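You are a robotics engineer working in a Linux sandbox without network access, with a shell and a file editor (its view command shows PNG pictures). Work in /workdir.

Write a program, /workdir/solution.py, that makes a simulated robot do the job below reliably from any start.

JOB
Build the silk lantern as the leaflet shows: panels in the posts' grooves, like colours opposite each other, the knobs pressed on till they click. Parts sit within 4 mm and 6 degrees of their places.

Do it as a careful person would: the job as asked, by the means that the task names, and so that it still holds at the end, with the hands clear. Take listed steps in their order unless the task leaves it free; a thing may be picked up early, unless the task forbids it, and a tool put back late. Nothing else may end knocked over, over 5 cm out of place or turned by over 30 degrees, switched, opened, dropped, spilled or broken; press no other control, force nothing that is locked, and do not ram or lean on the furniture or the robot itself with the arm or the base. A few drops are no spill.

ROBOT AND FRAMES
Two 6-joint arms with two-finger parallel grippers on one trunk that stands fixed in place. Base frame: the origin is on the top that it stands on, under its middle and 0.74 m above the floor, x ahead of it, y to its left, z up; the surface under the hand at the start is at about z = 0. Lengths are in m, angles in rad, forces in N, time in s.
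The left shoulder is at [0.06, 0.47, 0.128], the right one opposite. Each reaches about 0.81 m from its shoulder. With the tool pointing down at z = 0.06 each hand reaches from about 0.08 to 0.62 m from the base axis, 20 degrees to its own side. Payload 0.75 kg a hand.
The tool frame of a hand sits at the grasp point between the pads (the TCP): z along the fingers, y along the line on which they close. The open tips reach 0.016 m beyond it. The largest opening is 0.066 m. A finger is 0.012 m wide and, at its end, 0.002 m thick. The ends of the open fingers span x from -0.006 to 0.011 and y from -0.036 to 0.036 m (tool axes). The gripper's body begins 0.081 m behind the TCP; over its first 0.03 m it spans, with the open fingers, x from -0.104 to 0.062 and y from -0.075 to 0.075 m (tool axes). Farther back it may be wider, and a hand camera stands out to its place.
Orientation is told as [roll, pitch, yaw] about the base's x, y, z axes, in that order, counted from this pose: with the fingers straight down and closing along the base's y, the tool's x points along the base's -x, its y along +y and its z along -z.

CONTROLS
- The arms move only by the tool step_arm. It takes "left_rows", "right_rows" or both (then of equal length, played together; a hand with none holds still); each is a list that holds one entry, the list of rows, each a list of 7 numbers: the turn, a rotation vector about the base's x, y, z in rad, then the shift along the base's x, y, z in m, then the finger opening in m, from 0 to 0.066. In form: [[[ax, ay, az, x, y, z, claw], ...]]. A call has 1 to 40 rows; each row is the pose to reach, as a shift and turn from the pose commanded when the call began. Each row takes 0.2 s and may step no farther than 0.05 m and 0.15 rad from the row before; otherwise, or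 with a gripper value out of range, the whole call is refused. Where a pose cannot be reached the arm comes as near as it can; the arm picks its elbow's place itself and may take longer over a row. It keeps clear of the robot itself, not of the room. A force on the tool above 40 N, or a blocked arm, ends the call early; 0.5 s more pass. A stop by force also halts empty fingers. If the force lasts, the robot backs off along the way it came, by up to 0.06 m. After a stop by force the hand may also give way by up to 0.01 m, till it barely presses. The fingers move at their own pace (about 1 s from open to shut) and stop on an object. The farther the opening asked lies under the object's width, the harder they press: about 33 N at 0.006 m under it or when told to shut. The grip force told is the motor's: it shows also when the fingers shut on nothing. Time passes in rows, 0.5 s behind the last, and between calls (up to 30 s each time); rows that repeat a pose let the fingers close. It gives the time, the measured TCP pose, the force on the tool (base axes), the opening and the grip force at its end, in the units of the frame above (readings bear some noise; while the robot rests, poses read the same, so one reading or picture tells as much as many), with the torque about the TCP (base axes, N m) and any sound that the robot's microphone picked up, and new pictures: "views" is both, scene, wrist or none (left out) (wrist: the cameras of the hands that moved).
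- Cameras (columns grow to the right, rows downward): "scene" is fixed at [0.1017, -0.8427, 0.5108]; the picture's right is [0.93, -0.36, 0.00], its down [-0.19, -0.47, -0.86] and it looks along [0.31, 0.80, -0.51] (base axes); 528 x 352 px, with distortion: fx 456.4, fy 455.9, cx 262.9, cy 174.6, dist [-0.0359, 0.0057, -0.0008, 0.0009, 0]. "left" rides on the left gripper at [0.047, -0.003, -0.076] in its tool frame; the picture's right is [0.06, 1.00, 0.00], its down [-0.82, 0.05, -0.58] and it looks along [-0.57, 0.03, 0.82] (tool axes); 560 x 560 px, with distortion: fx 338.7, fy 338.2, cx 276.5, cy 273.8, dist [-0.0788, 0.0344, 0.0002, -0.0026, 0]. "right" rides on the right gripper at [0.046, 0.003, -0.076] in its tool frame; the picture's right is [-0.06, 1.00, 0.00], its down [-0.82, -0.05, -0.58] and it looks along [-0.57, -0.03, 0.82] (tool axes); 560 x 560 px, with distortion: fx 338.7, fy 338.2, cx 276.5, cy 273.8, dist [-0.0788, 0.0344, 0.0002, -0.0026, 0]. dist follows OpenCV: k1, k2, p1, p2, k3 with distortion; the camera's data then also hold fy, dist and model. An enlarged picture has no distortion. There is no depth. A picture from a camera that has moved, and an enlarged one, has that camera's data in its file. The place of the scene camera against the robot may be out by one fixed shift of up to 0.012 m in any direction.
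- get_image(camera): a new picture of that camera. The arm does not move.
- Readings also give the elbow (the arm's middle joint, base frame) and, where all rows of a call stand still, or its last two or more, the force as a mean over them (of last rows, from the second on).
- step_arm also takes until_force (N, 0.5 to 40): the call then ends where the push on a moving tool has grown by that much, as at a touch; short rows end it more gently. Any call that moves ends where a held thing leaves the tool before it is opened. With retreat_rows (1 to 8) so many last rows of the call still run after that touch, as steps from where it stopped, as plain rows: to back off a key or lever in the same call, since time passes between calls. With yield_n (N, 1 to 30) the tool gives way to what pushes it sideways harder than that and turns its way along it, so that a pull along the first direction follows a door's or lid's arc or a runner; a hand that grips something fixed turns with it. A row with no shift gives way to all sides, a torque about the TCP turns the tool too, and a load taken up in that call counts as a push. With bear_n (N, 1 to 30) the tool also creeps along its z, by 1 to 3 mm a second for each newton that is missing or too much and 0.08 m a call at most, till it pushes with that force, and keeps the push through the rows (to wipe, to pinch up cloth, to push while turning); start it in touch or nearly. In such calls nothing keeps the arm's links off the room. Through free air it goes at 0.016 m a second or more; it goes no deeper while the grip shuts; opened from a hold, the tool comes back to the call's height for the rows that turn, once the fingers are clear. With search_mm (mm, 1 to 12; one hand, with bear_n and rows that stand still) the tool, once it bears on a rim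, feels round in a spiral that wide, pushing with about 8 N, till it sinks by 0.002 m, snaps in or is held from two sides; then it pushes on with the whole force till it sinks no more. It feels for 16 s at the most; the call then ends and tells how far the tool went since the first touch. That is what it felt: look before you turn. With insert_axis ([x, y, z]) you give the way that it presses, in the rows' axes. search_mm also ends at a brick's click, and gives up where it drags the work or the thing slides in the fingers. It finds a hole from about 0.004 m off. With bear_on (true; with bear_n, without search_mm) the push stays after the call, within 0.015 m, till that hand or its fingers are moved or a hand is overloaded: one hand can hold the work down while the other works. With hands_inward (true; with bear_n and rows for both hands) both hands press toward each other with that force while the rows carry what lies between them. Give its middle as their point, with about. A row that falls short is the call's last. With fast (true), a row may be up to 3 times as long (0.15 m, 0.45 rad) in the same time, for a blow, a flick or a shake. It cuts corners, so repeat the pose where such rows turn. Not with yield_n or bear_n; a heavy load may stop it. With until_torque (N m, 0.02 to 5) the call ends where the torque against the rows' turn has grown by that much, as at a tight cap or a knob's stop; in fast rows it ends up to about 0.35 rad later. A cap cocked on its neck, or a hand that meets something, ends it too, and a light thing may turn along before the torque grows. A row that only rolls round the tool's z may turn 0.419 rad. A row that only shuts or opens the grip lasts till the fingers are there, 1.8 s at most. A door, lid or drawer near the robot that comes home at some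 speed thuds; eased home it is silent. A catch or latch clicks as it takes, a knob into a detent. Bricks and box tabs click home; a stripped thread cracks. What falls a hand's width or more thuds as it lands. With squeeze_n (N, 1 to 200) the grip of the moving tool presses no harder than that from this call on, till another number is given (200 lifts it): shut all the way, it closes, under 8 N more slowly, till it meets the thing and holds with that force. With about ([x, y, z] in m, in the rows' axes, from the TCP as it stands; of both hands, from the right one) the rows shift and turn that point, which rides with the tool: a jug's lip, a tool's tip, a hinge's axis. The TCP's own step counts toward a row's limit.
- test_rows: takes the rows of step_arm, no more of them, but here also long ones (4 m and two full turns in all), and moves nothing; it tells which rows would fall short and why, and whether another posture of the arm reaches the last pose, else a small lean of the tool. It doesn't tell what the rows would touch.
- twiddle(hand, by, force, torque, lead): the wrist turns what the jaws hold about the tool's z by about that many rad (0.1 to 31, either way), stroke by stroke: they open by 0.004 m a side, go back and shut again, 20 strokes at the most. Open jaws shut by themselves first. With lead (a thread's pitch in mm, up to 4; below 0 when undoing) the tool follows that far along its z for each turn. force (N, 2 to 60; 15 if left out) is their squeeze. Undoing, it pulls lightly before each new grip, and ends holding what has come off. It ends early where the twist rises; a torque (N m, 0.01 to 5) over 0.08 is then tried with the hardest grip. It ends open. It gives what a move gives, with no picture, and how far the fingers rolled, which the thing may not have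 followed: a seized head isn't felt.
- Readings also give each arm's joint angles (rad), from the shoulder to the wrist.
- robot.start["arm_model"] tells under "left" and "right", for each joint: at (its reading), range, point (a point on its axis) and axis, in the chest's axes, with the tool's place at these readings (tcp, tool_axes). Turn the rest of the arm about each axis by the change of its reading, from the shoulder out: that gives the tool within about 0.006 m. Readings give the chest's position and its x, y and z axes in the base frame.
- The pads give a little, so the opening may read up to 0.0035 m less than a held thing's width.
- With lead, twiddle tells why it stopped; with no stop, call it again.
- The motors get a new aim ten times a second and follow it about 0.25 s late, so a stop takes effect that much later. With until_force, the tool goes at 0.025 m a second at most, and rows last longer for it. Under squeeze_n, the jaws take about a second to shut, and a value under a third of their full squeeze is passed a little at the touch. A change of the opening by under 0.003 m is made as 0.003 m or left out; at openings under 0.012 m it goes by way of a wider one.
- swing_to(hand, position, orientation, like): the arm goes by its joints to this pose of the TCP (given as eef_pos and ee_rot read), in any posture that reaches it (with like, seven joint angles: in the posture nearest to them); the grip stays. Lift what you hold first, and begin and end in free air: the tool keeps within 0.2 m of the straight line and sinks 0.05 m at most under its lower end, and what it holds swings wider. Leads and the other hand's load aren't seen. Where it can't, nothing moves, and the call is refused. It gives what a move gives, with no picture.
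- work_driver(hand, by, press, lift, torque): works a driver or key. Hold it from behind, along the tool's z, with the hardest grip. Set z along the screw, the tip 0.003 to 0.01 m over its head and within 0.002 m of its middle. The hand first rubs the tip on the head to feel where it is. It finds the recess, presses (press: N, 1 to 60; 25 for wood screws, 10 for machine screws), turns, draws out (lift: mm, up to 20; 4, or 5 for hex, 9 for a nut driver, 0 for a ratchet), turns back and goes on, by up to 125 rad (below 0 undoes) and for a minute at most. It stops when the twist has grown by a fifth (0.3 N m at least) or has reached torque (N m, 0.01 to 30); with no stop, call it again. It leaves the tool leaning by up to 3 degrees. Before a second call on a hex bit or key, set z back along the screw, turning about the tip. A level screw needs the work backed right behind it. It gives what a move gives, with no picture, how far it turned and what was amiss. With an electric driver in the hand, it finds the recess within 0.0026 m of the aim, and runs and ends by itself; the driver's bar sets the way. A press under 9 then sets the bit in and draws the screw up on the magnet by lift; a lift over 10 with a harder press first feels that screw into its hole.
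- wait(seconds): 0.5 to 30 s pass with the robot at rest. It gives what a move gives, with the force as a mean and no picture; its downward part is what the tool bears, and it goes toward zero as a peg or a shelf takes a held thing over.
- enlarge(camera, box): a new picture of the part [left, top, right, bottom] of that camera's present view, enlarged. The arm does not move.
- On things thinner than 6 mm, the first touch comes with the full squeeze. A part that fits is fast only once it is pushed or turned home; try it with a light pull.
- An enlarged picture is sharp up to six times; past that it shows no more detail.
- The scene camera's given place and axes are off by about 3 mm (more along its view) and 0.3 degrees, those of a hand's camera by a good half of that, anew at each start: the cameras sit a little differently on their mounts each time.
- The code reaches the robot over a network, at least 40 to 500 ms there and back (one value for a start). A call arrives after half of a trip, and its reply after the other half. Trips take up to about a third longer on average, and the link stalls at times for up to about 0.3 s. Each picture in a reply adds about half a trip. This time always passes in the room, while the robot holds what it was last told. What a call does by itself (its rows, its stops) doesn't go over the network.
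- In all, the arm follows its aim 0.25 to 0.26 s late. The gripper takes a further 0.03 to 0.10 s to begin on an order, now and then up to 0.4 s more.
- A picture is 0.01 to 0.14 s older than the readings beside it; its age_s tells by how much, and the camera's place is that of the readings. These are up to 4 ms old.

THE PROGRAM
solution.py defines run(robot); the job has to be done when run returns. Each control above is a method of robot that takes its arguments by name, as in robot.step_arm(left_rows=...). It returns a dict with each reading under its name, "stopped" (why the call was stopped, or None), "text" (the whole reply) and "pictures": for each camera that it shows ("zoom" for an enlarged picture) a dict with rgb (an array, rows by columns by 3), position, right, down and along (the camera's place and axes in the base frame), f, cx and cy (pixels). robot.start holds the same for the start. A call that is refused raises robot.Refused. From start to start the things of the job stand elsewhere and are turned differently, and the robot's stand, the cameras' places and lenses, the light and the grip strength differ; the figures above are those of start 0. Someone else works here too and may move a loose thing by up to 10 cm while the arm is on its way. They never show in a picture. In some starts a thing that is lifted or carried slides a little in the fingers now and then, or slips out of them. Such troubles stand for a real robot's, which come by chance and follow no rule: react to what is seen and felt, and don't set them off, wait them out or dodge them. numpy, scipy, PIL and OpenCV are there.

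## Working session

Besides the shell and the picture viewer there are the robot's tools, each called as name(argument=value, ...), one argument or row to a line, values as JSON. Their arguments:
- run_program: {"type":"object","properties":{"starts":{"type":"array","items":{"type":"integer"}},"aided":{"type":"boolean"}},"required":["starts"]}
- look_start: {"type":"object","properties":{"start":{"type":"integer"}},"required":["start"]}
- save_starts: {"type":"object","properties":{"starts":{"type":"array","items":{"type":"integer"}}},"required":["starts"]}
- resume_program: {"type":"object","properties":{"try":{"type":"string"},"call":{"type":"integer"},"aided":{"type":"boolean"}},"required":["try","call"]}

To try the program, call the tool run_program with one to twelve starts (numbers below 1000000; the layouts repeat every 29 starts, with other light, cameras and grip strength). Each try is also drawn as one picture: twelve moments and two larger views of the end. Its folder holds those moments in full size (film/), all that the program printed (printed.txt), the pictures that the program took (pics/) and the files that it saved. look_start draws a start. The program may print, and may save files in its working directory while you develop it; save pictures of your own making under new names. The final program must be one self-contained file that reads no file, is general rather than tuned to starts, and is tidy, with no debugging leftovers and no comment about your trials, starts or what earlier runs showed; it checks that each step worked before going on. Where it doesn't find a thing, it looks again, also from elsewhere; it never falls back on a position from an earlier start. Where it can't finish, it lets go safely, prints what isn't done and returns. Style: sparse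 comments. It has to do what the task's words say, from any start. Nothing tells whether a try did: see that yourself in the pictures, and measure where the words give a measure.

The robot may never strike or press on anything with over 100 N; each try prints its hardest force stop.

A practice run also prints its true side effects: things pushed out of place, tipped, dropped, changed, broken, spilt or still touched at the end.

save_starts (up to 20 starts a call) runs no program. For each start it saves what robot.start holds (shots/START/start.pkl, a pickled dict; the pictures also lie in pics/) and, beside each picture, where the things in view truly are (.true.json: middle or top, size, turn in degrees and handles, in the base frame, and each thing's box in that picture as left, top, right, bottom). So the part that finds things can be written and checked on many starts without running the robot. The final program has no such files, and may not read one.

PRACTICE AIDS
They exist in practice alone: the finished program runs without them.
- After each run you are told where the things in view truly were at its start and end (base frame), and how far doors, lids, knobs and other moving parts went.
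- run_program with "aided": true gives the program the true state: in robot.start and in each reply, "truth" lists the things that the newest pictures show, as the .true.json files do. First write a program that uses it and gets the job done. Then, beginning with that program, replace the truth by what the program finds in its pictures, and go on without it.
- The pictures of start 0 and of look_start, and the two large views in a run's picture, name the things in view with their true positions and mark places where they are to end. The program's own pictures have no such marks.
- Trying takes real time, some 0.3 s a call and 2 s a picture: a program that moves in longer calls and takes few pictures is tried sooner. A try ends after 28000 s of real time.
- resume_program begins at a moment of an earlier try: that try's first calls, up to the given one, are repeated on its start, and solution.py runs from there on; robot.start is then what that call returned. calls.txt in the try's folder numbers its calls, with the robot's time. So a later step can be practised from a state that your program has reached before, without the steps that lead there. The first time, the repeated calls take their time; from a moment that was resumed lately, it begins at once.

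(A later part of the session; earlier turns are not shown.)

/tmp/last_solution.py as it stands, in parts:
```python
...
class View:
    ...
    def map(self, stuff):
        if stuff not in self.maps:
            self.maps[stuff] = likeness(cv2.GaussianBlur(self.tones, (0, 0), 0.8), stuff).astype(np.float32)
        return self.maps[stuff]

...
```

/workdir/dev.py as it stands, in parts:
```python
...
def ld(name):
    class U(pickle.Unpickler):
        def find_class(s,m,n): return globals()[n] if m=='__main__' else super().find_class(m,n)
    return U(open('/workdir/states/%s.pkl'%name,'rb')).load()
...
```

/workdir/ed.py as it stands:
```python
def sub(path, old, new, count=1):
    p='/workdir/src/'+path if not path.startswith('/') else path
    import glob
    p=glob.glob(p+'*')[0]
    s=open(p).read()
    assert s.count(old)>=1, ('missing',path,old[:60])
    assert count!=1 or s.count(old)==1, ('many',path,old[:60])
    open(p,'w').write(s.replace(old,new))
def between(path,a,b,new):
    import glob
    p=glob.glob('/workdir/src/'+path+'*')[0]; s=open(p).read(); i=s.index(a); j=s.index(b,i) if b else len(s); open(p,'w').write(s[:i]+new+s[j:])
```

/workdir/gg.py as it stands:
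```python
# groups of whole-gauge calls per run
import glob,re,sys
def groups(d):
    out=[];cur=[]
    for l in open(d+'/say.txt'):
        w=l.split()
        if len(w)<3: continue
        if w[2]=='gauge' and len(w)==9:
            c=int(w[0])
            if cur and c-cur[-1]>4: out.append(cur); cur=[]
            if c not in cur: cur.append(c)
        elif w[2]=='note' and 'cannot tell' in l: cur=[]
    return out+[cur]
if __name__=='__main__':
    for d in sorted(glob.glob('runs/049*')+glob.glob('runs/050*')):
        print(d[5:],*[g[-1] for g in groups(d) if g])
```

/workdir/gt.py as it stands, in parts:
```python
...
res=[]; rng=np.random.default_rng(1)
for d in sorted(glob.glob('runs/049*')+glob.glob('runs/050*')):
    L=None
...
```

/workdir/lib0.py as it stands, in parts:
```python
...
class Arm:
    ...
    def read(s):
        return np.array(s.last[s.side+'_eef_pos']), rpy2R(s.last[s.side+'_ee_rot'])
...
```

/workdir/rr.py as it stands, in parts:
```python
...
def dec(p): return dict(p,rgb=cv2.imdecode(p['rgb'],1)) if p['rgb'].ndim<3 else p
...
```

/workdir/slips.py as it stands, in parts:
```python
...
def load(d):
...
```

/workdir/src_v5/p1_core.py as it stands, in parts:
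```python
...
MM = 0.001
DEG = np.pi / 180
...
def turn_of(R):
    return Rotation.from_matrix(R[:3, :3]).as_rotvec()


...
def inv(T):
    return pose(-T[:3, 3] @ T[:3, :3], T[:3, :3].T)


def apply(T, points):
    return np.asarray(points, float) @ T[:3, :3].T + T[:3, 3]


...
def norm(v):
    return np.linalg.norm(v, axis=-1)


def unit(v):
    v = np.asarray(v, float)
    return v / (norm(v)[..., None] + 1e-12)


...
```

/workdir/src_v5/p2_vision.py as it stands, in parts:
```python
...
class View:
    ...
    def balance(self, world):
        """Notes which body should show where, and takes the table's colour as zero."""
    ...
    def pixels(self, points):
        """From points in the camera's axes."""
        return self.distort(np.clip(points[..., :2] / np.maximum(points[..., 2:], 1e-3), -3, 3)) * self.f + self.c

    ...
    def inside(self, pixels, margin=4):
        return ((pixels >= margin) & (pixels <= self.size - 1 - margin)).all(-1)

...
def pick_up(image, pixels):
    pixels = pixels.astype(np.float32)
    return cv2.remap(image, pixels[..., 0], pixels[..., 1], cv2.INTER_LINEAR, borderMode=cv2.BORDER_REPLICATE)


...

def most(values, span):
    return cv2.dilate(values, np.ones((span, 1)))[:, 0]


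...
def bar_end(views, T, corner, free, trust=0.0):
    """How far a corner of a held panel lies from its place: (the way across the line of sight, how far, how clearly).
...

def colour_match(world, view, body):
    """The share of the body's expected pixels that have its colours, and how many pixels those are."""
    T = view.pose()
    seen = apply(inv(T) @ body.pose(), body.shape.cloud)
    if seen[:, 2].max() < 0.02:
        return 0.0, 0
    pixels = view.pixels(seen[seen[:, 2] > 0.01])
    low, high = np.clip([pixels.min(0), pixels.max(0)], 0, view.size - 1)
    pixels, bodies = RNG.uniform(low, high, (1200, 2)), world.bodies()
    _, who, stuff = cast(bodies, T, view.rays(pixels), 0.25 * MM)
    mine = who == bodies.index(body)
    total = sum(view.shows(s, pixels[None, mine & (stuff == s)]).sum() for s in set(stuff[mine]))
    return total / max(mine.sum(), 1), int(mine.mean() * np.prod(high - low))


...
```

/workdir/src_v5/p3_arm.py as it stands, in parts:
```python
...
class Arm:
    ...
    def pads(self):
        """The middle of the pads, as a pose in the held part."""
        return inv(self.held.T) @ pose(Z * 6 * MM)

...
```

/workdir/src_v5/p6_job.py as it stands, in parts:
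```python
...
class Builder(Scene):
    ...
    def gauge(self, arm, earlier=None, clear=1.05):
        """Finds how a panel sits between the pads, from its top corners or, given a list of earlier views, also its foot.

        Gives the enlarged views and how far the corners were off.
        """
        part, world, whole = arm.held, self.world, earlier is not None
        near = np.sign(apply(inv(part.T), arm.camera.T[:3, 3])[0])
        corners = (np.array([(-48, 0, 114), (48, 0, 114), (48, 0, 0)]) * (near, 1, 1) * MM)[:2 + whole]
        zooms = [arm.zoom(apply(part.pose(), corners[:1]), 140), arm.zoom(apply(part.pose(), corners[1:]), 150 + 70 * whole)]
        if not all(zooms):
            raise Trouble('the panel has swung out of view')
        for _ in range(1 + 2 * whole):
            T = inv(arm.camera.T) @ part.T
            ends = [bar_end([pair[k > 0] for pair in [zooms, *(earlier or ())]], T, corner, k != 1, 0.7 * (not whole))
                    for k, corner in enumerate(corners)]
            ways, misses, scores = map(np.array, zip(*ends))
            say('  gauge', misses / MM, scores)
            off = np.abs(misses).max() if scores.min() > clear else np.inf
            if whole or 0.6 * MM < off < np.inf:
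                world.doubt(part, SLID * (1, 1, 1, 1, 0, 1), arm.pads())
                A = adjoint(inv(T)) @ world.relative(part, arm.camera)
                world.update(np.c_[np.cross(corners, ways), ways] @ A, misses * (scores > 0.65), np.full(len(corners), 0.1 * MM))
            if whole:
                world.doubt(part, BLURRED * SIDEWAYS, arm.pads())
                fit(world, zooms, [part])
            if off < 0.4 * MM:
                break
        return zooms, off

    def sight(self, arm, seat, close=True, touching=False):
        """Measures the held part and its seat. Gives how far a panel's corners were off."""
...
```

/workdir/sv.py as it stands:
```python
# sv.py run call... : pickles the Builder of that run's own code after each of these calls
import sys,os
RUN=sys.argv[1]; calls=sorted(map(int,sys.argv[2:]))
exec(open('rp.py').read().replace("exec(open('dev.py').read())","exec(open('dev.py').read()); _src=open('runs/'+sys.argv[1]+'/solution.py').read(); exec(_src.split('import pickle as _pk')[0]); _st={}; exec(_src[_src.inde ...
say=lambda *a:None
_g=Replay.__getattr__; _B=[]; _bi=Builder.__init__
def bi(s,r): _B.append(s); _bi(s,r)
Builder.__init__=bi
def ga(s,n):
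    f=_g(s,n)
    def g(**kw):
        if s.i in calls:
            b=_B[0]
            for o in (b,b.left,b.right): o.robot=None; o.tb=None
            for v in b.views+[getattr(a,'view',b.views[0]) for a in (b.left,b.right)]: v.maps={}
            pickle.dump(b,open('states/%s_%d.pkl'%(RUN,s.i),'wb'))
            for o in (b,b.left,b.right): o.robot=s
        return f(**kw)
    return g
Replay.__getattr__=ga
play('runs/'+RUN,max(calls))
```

View /workdir/v/a.png

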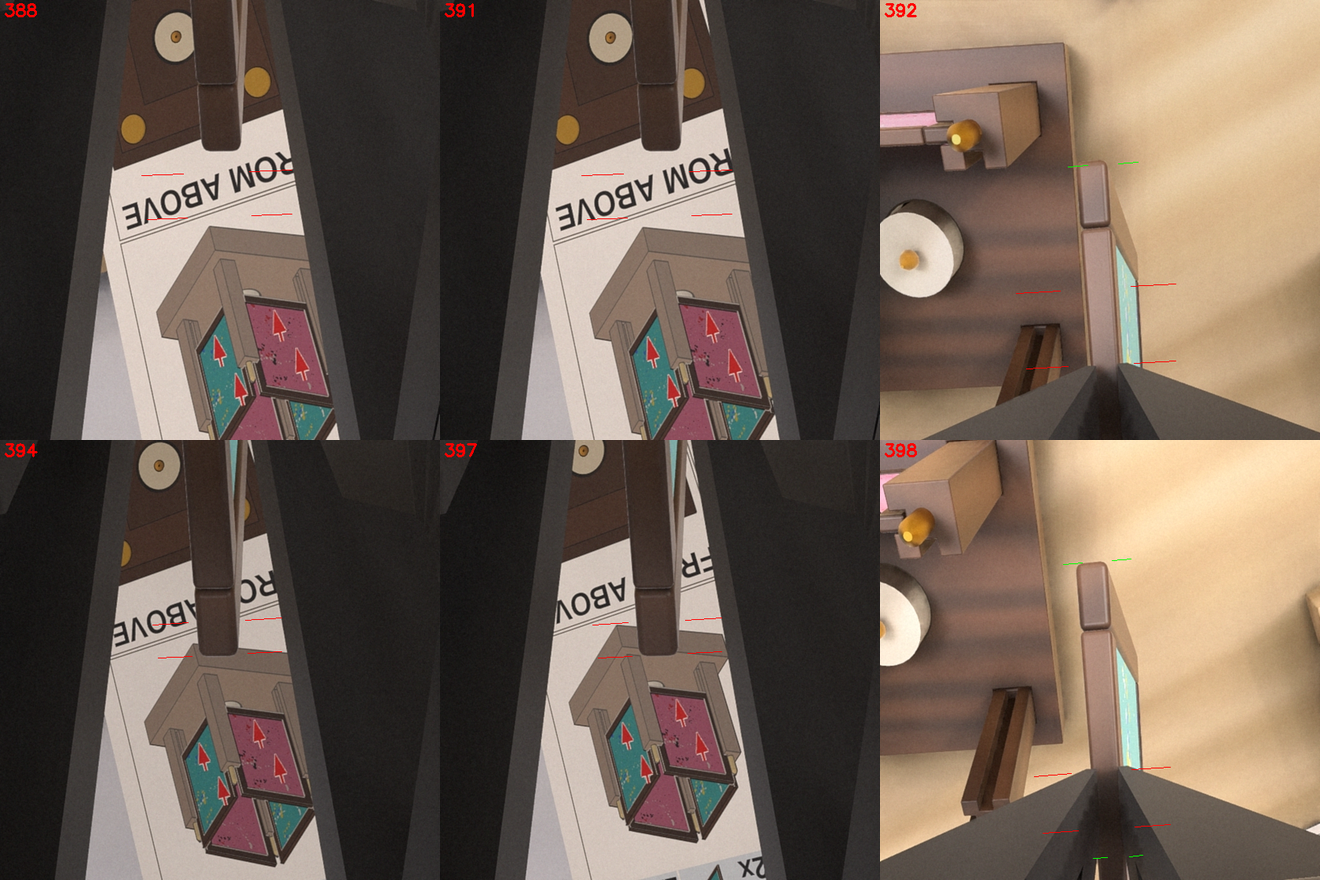

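```bash
cd /workdir && export OMP_NUM_THREADS=1; sed -i "s/glob.glob('runs\/049\*')+glob.glob('runs\/050\*')/glob.glob('runs\/049*')+glob.glob('runs\/05[0-3]*')/" gg.py gt.py; python gg.py > /tmp/gl.txt; echo "049_start117 453
050_start123 425
052_start134 285
052_start139 458" > /tmp/gl2.txt; python - <<'EOF'
a=dict((l.split()[0],l.split()[1:]) for l in open('/tmp/gl.txt'))
for l in open('/tmp/gl2.txt'): a[l.split()[0]].append(l.split()[1])
open('/tmp/gl.txt','w').write(''.join(k+' '+' '.join(v)+'\n' for k,v in a.items()))
EOF
(cat /tmp/gl.txt | xargs -P2 -L1 python sv.py > /tmp/sv.out 2>&1 &)
cp -r src src_v5b; cat > /tmp/e.py <<'EOF'
from ed import *
between('p2','def most(values, span):','def colour_match','''ACROSS, SPANS = np.arange(-160, 161) * MM / 8, np.arange(2, 15, 0.25) * MM


def most(values, span):
    return cv2.dilate(values, np.ones((span, 1)))[:, 0]


def end_scores(view, pixels, jointed, free):
    """How much each row of a strip of pixels looks like the end of a bar, for each span from there to a joint."""
    tones = cv2.GaussianBlur(pick_up(view.tones, pixels), (0, 0), 1.5)
    slopes = norm(np.gradient(cv2.blur(tones, (7, 1)), axis=0))
    lines, outside = slopes[:, [24, 32, 40]].min(1), np.minimum(most(slopes[:, 3], 7), most(slopes[:, 61], 7))
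    along = norm(np.gradient(cv2.blur(tones, (1, 7)), axis=1))
    sides = np.minimum(along[:, 6:18].max(1), along[:, 47:59].max(1))
    middle = median_filter(tones[:, 24:41].mean(1), (25, 1))
    step = np.pad(norm(middle[14:] - middle[:-14]), 7)

    def level(values, at, span=1):
        return np.interp(ACROSS + at, ACROSS, cv2.blur(values / (values + 0.012), (1, span))[:, 0])

    if not free:
        lines = cv2.GaussianBlur(lines, (1, 0), 0, sigmaY=3)[:, 0]
    score = level(lines, 0) - 0.25 * (ACROSS / 0.02) ** 2 + 0.4 * step / (step + 0.2)
    if free:
        score += 0.7 * (level(sides, -2.2 * MM, 24) - level(sides, 2.2 * MM, 24))
        score -= np.interp(ACROSS - 8 * MM, ACROSS, np.clip(most(step, 101) * 2 - 0.4, 0, 1))
        score -= 0.4 * np.clip(1.5 * outside / (lines + 0.005) - 0.5, 0, 1)
    joints = [0.8 * level(most(lines, 7), -span) - 0.6 * level(most(lines, max(1, int(8 * span / MM) - 20)), -span / 2) for span in SPANS]
    return (score + jointed * np.array(joints)) * (lines >= np.maximum(most(lines, 7), 0.002)) * view.inside(pixels[:, 32], 12)


class Corner:
    """Where a corner of a held panel may lie across the line of sight.

    The panel, at T in the camera, shows edge-on, as an even strip that stops at a free corner. A joint lies 9 mm
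    inside each top corner. Views from different places differ only in what lies behind.
    """

    def __init__(self, views, T, point, free):
        self.point, self.eye = point, inv(T)[:3, 3]
        self.ray = point - self.eye
        self.way = unit(np.cross(Y, self.ray))
        self.way *= np.sign(self.way[0] * point[0])
        strip = apply(T, point + ACROSS[:, None, None] * self.way + np.outer(np.arange(-32, 33) * MM / 8, Y))
        self.sharp = np.array([end_scores(view, view.pixels(strip), point[2] > 0, free) for view in views])
        self.blunt = maximum_filter(self.sharp, (1, 1, 5))

    def shows_at(self, points):
        sights = points - self.eye
        return sights @ self.way * norm(self.ray) / (sights @ unit(self.ray))

    def likely(self):
        scores, places = self.blunt.mean(0).max(0), []
        for _ in range(4):
            places.append(self.exactly(ACROSS[scores.argmax()]))
            scores[np.abs(ACROSS - places[-1]) < MM] = 0
        return places

    def exactly(self, place):
        return ACROSS[((self.sharp.max(1) + 0.01) * (np.abs(ACROSS - place) < 0.3 * MM)).argmax(1)].mean()

    def judge(self, turns, shifts):
        """For each move of the panel: where the corner would show, and its score there in each view."""
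        end, joint, top = (self.shows_at(turns @ (self.point + off * MM) + shifts)
                           for off in (0 * X, -9 * np.sign(self.point[0]) * X, 114 * Z))
        span, row = (np.interp(at, grid, np.arange(len(grid))).round().astype(int) for at, grid in ((end - joint, SPANS), (end, ACROSS)))
        if self.point[2] == 0:
            return end, np.where(end > top + 2 * MM, self.blunt[:, span, row], 0.5)
        return end, 2 * self.blunt[:, span, row] - self.blunt.max(1)[:, row]


def corner_misses(corners, pads, trust):
    """How far the corners are off, and how clearly, by that slide of the panel between the pads which fits them all best."""
    angles = np.arange(-30, 30, 0.1) * DEG
    turns, tops, found = Rotation.from_rotvec(np.outer(angles, Y)).as_matrix(), corners[:2], []
    for places in itertools.product(*(corner.likely() for corner in tops)):
        normals = np.array([corner.way * norm(corner.ray) - place * unit(corner.ray) for corner, place in zip(tops, places)])
        shifts = (np.linalg.pinv(normals * (1, 0, 1)) @ [(corner.eye - turns @ corner.point) @ n for corner, n in zip(tops, normals)]).T
        ends, scores = map(np.array, zip(*(corner.judge(turns, shifts) for corner in corners)))
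        total = scores.mean(1).sum(0) - (angles / 0.5) ** 2 - (norm(turns @ pads + shifts - pads) / 0.03) ** 2
        best = total.argmax()
        found.append((total[best] + trust * np.sum(np.abs(places) < 0.6 * MM), ends[:, best], scores[..., best].min(1)))
    _, misses, scores = max(found, key=lambda option: option[0])
    return np.array([corner.exactly(miss) if score > 0.6 else miss for corner, miss, score in zip(corners, misses, scores)]), scores


''')
between('p6','            ends = [bar_end(','            say(\'  gauge\'','''            ends = [Corner([pair[k > 0] for pair in [zooms, *(earlier or ())]], T, corner, k != 1) for k, corner in enumerate(corners)]
            ways = np.array([end.way for end in ends])
            misses, scores = corner_misses(ends, arm.pads()[:3, 3], 0.7 * (not whole))
''')
sub('p6','misses * (scores > 0.65), np.full','misses, np.full')
EOF
PYTHONPATH=. python /tmp/e.py; grep -n "import" src/p1_core.py; grep -n "def between" -A6 ed.py
```

```text
6:import contextlib
7:import itertools
9:import cv2
10:import numpy as np
11:from scipy.ndimage import median_filter
12:from scipy.spatial import ConvexHull
13:from scipy.spatial.transform import Rotation
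9:def between(path,a,b,new):
10-    import glob
11-    p=glob.glob('/workdir/src/'+path+'*')[0]; s=open(p).read(); i=s.index(a); j=s.index(b,i) if b else len(s); open(p,'w').write(s[:i]+new+s[j:])
```

```bash
cd /workdir && export OMP_NUM_THREADS=1; sed -i 's/import median_filter/import maximum_filter, median_filter/' src/p1_core.py; cat > gr.py <<'EOF'
# the real slides
exec(open('dev.py').read())
def say(*x): print(*[np.round(v,1) for v in x[1:]],end=';')
for run,st,q in (('049_start117',453,[455,456,458,459,461,462,464,465]),('050_start123',425,[427,428,430,431,433,434]),('052_start134',285,[287,288,290,291,293,294]),('052_start139',458,[460,461,463,464,466,467]),('053_start143',386,[388,389,391,392,394,395,397,398])):
    try: b=ld('%s_%d'%(run,st))
    except FileNotFoundError: continue
    L=load('runs/'+run); a=b.right; part=a.held; print(run)
    a.zoom=lambda *x:View(dec(list(L[q.pop(0)][2]['pictures'].values())[0]),a.camera).balance(b.world); earlier=None
    while q:
        z,off=b.gauge(a,earlier); earlier=[] if earlier is None else [z]; print(' ->',round(off*1000,1), np.round(turn_of(part.T@b.G)/DEG,1)[1],np.round((part.T@b.G)[:3,3]/MM,1))
EOF
sleep 200; python gr.py | sed 's/  */ /g; s/\[ /[/g'
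```

```text
049_start117
[-3.8 -0.2] [2.1 1. ]; -> inf -0.1 [-0.3 0. 0.1]
[-3.8 -0.1 9.6] [2. 1. 0.8];[0.4 0.1 0. ] [2. 1. 0.9];[0. 0. 0.] [2. 1. 0.9]; -> inf 4.3 [0.8 0.3 -1.9]
[0. -0.2 0. ] [2. 1. 0.9];[0. -0.1 0. ] [2. 1. 0.9];[0. -0.1 0. ] [2. 1. 0.9]; -> inf 4.4 [0.7 0.3 -1.9]
[0. -0.2 0. ] [2.2 1. 1.2];[0. 0. 0.] [2.2 1. 1.2];[0. 0. 0.] [2.2 1. 1.2]; -> inf 4.5 [0.5 0.3 -1.8]
052_start139
[-7.9 9. ] [2.1 1.1]; -> 9.0 -0.7 [7. 0. 2.8]
[0.2 -8.1 -7. ] [2.1 0.9 1.2];[0. -0.6 -0.1] [2. 1. 0.8];[0. 0. -13.] [2.1 1. 1. ]; -> inf -5.1 [-6.7 -0.3 18.2]
[0.5 0.2 -0.2] [2.1 0.8 1.2];[0. -0.2 0. ] [2.1 0.9 1.2];[0. 0. 0.] [2.1 0.8 1.2]; -> inf -5.5 [-6.1 -0.3 17.6]
053_start143
[-7.9 12.6] [2.1 0.8]; -> inf -0.2 [0.9 0. -3.3]
[-7.9 12.6 -14. ] [2.1 0.7 0.5];[2.6 4.4 -7.5] [2. 0.8 0.5];[0.2 0.4 -0.1] [2. 0.8 0.5]; -> inf -18.0 [11.5 -0.3 18.2]
[0. 0.1 3.3] [2. 0.7 0.5];[0.1 -0.1 0.2] [2. 0.7 0.5];[0. -0.1 0.1] [2. 0.7 0.5]; -> inf -16.2 [11.7 -0.2 16.4]
[0. 0.1 0.4] [2. 0.8 0.5];[0. 0. -0.] [2. 0.8 0.5];[0. 0. -0.] [2. 0.9 0.5]; -> inf -16.0 [11.8 0.1 16.2]
```

```bash
cd /workdir; ls; ls states | wc -l; tail -5 /tmp/sv.out; ps aux | grep python | head; wc -l src/*.py; diff -r src src_v5b | head -300
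```

```text
a1.py
a10.py
a11.py
a2.py
a3.py
a4.py
a4.txt
a5.py
a6.py
a7.py
a8.py
a9.py
c1.py
c2.py
c3.py
c4.py
cal0.py
cap.py
cases
d1.py
d2.py
d3.py
d4.py
dev.py
devlog.py
e1.py
e2.py
e3.py
e4.py
e5.py
e6.py
e7.py
ed.py
ex1.py
ex2.py
ex3.py
exh.py
exp1.py
f1.py
f2.py
g1.py
g2.py
g3.py
g4.py
g5.py
g6.py
g7.py
g8.py
gg.py
gr.py
gt.py
k1.py
kin0.py
lib0.py
mem.py
mk.sh
mkF.sh
mont.py
nt.sh
o2.py
ov.py
pat
pat.py
pics
pv.py
res.py
rk.py
rp.py
rr.py
runs
scen.py
scenF.py
scen_old.py
shots
sl.sh
slips.py
sm.py
snap.py
snaps
solution.py
src
src_v1
src_v2
src_v3
src_v4
src_v5
src_v5b
st.py
st.sh
start0
states
sv.py
t1.py
t2.py
truth.py
v
x1.py
x2.py
152
end of log 466
end of log 443
end of log 476
end of log 450
end of log 453
agent    31329  0.0  0.0   4320  2672 ?        S    05:43   0:00 grep python
   379 src/p1_core.py
   698 src/p2_vision.py
   379 src/p3_arm.py
   348 src/p4_scene.py
   471 src/p5_grasps.py
   667 src/p6_job.py
  2942 total
diff -r src/p1_core.py src_v5b/p1_core.py
11c11
< from scipy.ndimage import maximum_filter, median_filter
---
> from scipy.ndimage import median_filter
diff -r src/p2_vision.py src_v5b/p2_vision.py
455,457d454
< ACROSS, SPANS = np.arange(-160, 161) * MM / 8, np.arange(2, 15, 0.25) * MM
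< 
< 
462,463c459,461
< def end_scores(view, pixels, jointed, free):
<     """How much each row of a strip of pixels looks like the end of a bar, for each span from there to a joint."""
---
> def end_scores(view, pixels, joint, free):
>     """How much each row of a strip of pixels looks like the end of a bar. joint is how far inside it is jointed."""
>     s = (np.arange(len(pixels)) - len(pixels) // 2) * MM / 8
466c464
<     lines, outside = slopes[:, [24, 32, 40]].min(1), np.minimum(most(slopes[:, 3], 7), most(slopes[:, 61], 7))
---
>     across, outside = slopes[:, [24, 32, 40]].min(1), np.minimum(most(slopes[:, 3], 7), most(slopes[:, 61], 7))
473c471
<         return np.interp(ACROSS + at, ACROSS, cv2.blur(values / (values + 0.012), (1, span))[:, 0])
---
>         return np.interp(s + at, s, cv2.blur(values / (values + 0.012), (1, span))[:, 0])
476,477c474,477
<         lines = cv2.GaussianBlur(lines, (1, 0), 0, sigmaY=3)[:, 0]
<     score = level(lines, 0) - 0.25 * (ACROSS / 0.02) ** 2 + 0.4 * step / (step + 0.2)
---
>         across = cv2.GaussianBlur(across, (1, 0), 0, sigmaY=3)[:, 0]
>     score = level(across, 0) - 0.5 * (s / 0.02) ** 2 + 0.4 * step / (step + 0.2)
>     if joint:
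>         score += 0.8 * level(most(across, 7), joint) - 0.6 * level(most(across, max(1, int(-8 * joint / MM) - 20)), joint / 2)
480,483c480,483
<         score -= np.interp(ACROSS - 8 * MM, ACROSS, np.clip(most(step, 101) * 2 - 0.4, 0, 1))
<         score -= 0.4 * np.clip(1.5 * outside / (lines + 0.005) - 0.5, 0, 1)
<     joints = [0.8 * level(most(lines, 7), -span) - 0.6 * level(most(lines, max(1, int(8 * span / MM) - 20)), -span / 2) for span in SPANS]
<     return (score + jointed * np.array(joints)) * (lines >= np.maximum(most(lines, 7), 0.002)) * view.inside(pixels[:, 32], 12)
---
>         score -= np.interp(s - 8 * MM, s, np.clip(most(step, 101) * 2 - 0.4, 0, 1))
>         score -= 0.4 * np.clip(1.5 * outside / (across + 0.005) - 0.5, 0, 1)
>     score[(across < np.maximum(most(across, 7), 0.002)) | ~view.inside(pixels[:, 32], 12)] = 0
>     return score
486,487c486,487
< class Corner:
<     """Where a corner of a held panel may lie across the line of sight.
---
> def bar_end(views, T, corner, free, trust=0.0):
>     """How far a corner of a held panel lies from its place: (the way across the line of sight, how far, how clearly).
492,538c492,503
< 
<     def __init__(self, views, T, point, free):
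<         self.point, self.eye = point, inv(T)[:3, 3]
<         self.ray = point - self.eye
<         self.way = unit(np.cross(Y, self.ray))
<         self.way *= np.sign(self.way[0] * point[0])
<         strip = apply(T, point + ACROSS[:, None, None] * self.way + np.outer(np.arange(-32, 33) * MM / 8, Y))
<         self.sharp = np.array([end_scores(view, view.pixels(strip), point[2] > 0, free) for view in views])
<         self.blunt = maximum_filter(self.sharp, (1, 1, 5))
< 
<     def shows_at(self, points):
<         sights = points - self.eye
<         return sights @ self.way * norm(self.ray) / (sights @ unit(self.ray))
< 
<     def likely(self):
<         scores, places = self.blunt.mean(0).max(0), []
<         for _ in range(4):
<             places.append(self.exactly(ACROSS[scores.argmax()]))
<             scores[np.abs(ACROSS - places[-1]) < MM] = 0
<         return places
< 
<     def exactly(self, place):
<         return ACROSS[((self.sharp.max(1) + 0.01) * (np.abs(ACROSS - place) < 0.3 * MM)).argmax(1)].mean()
< 
<     def judge(self, turns, shifts):
<         """For each move of the panel: where the corner would show, and its score there in each view."""
<         end, joint, top = (self.shows_at(turns @ (self.point + off * MM) + shifts)
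<                            for off in (0 * X, -9 * np.sign(self.point[0]) * X, 114 * Z))
<         span, row = (np.interp(at, grid, np.arange(len(grid))).round().astype(int) for at, grid in ((end - joint, SPANS), (end, ACROSS)))
<         if self.point[2] == 0:
<             return end, np.where(end > top + 2 * MM, self.blunt[:, span, row], 0.5)
<         return end, 2 * self.blunt[:, span, row] - self.blunt.max(1)[:, row]
< 
< 
< def corner_misses(corners, pads, trust):
<     """How far the corners are off, and how clearly, by that slide of the panel between the pads which fits them all best."""
<     angles = np.arange(-30, 30, 0.1) * DEG
<     turns, tops, found = Rotation.from_rotvec(np.outer(angles, Y)).as_matrix(), corners[:2], []
<     for places in itertools.product(*(corner.likely() for corner in tops)):
<         normals = np.array([corner.way * norm(corner.ray) - place * unit(corner.ray) for corner, place in zip(tops, places)])
<         shifts = (np.linalg.pinv(normals * (1, 0, 1)) @ [(corner.eye - turns @ corner.point) @ n for corner, n in zip(tops, normals)]).T
<         ends, scores = map(np.array, zip(*(corner.judge(turns, shifts) for corner in corners)))
<         total = scores.mean(1).sum(0) - (angles / 0.5) ** 2 - (norm(turns @ pads + shifts - pads) / 0.03) ** 2
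<         best = total.argmax()
<         found.append((total[best] + trust * np.sum(np.abs(places) < 0.6 * MM), ends[:, best], scores[..., best].min(1)))
<     _, misses, scores = max(found, key=lambda option: option[0])
<     return np.array([corner.exactly(miss) if score > 0.6 else miss for corner, miss, score in zip(corners, misses, scores)]), scores
---
>     ray, outward = corner - inv(T)[:3, 3], np.sign(corner[0]) * X
>     way = unit(np.cross(Y, ray))
>     way *= np.sign(way @ outward)
>     joint, top = (sight @ way * norm(ray) / (sight @ unit(ray)) for sight in (ray - 9 * MM * outward, ray + 114 * MM * Z))
>     s, y = np.arange(-160, 161) * MM / 8, np.arange(-32, 33) * MM / 8
>     points = apply(T, corner + s[:, None, None] * way + y[:, None] * Y)
>     scores = np.array([end_scores(view, view.pixels(points), joint if corner[2] else 0, free) for view in views])
>     if not corner[2]:
>         scores[:, s < top + 2 * MM] = 0
>     near = np.array([most(score, 5) for score in scores])
>     best = (near.mean(0) + trust * np.exp(-(s / 0.6 / MM) ** 4)).argmax()
>     return way, s[(scores * (np.abs(s - s[best]) < 0.3 * MM)).argmax(1)].mean(), near[:, best].min()
diff -r src/p6_job.py src_v5b/p6_job.py
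186,188c186,188
<             ends = [Corner([pair[k > 0] for pair in [zooms, *(earlier or ())]], T, corner, k != 1) for k, corner in enumerate(corners)]
<             ways = np.array([end.way for end in ends])
<             misses, scores = corner_misses(ends, arm.pads()[:3, 3], 0.7 * (not whole))
---
>             ends = [bar_end([pair[k > 0] for pair in [zooms, *(earlier or ())]], T, corner, k != 1, 0.7 * (not whole))
>                     for k, corner in enumerate(corners)]
>             ways, misses, scores = map(np.array, zip(*ends))
194c194
<                 world.update(np.c_[np.cross(corners, ways), ways] @ A, misses, np.full(len(corners), 0.1 * MM))
---
>                 world.update(np.c_[np.cross(corners, ways), ways] @ A, misses * (scores > 0.65), np.full(len(corners), 0.1 * MM))
```

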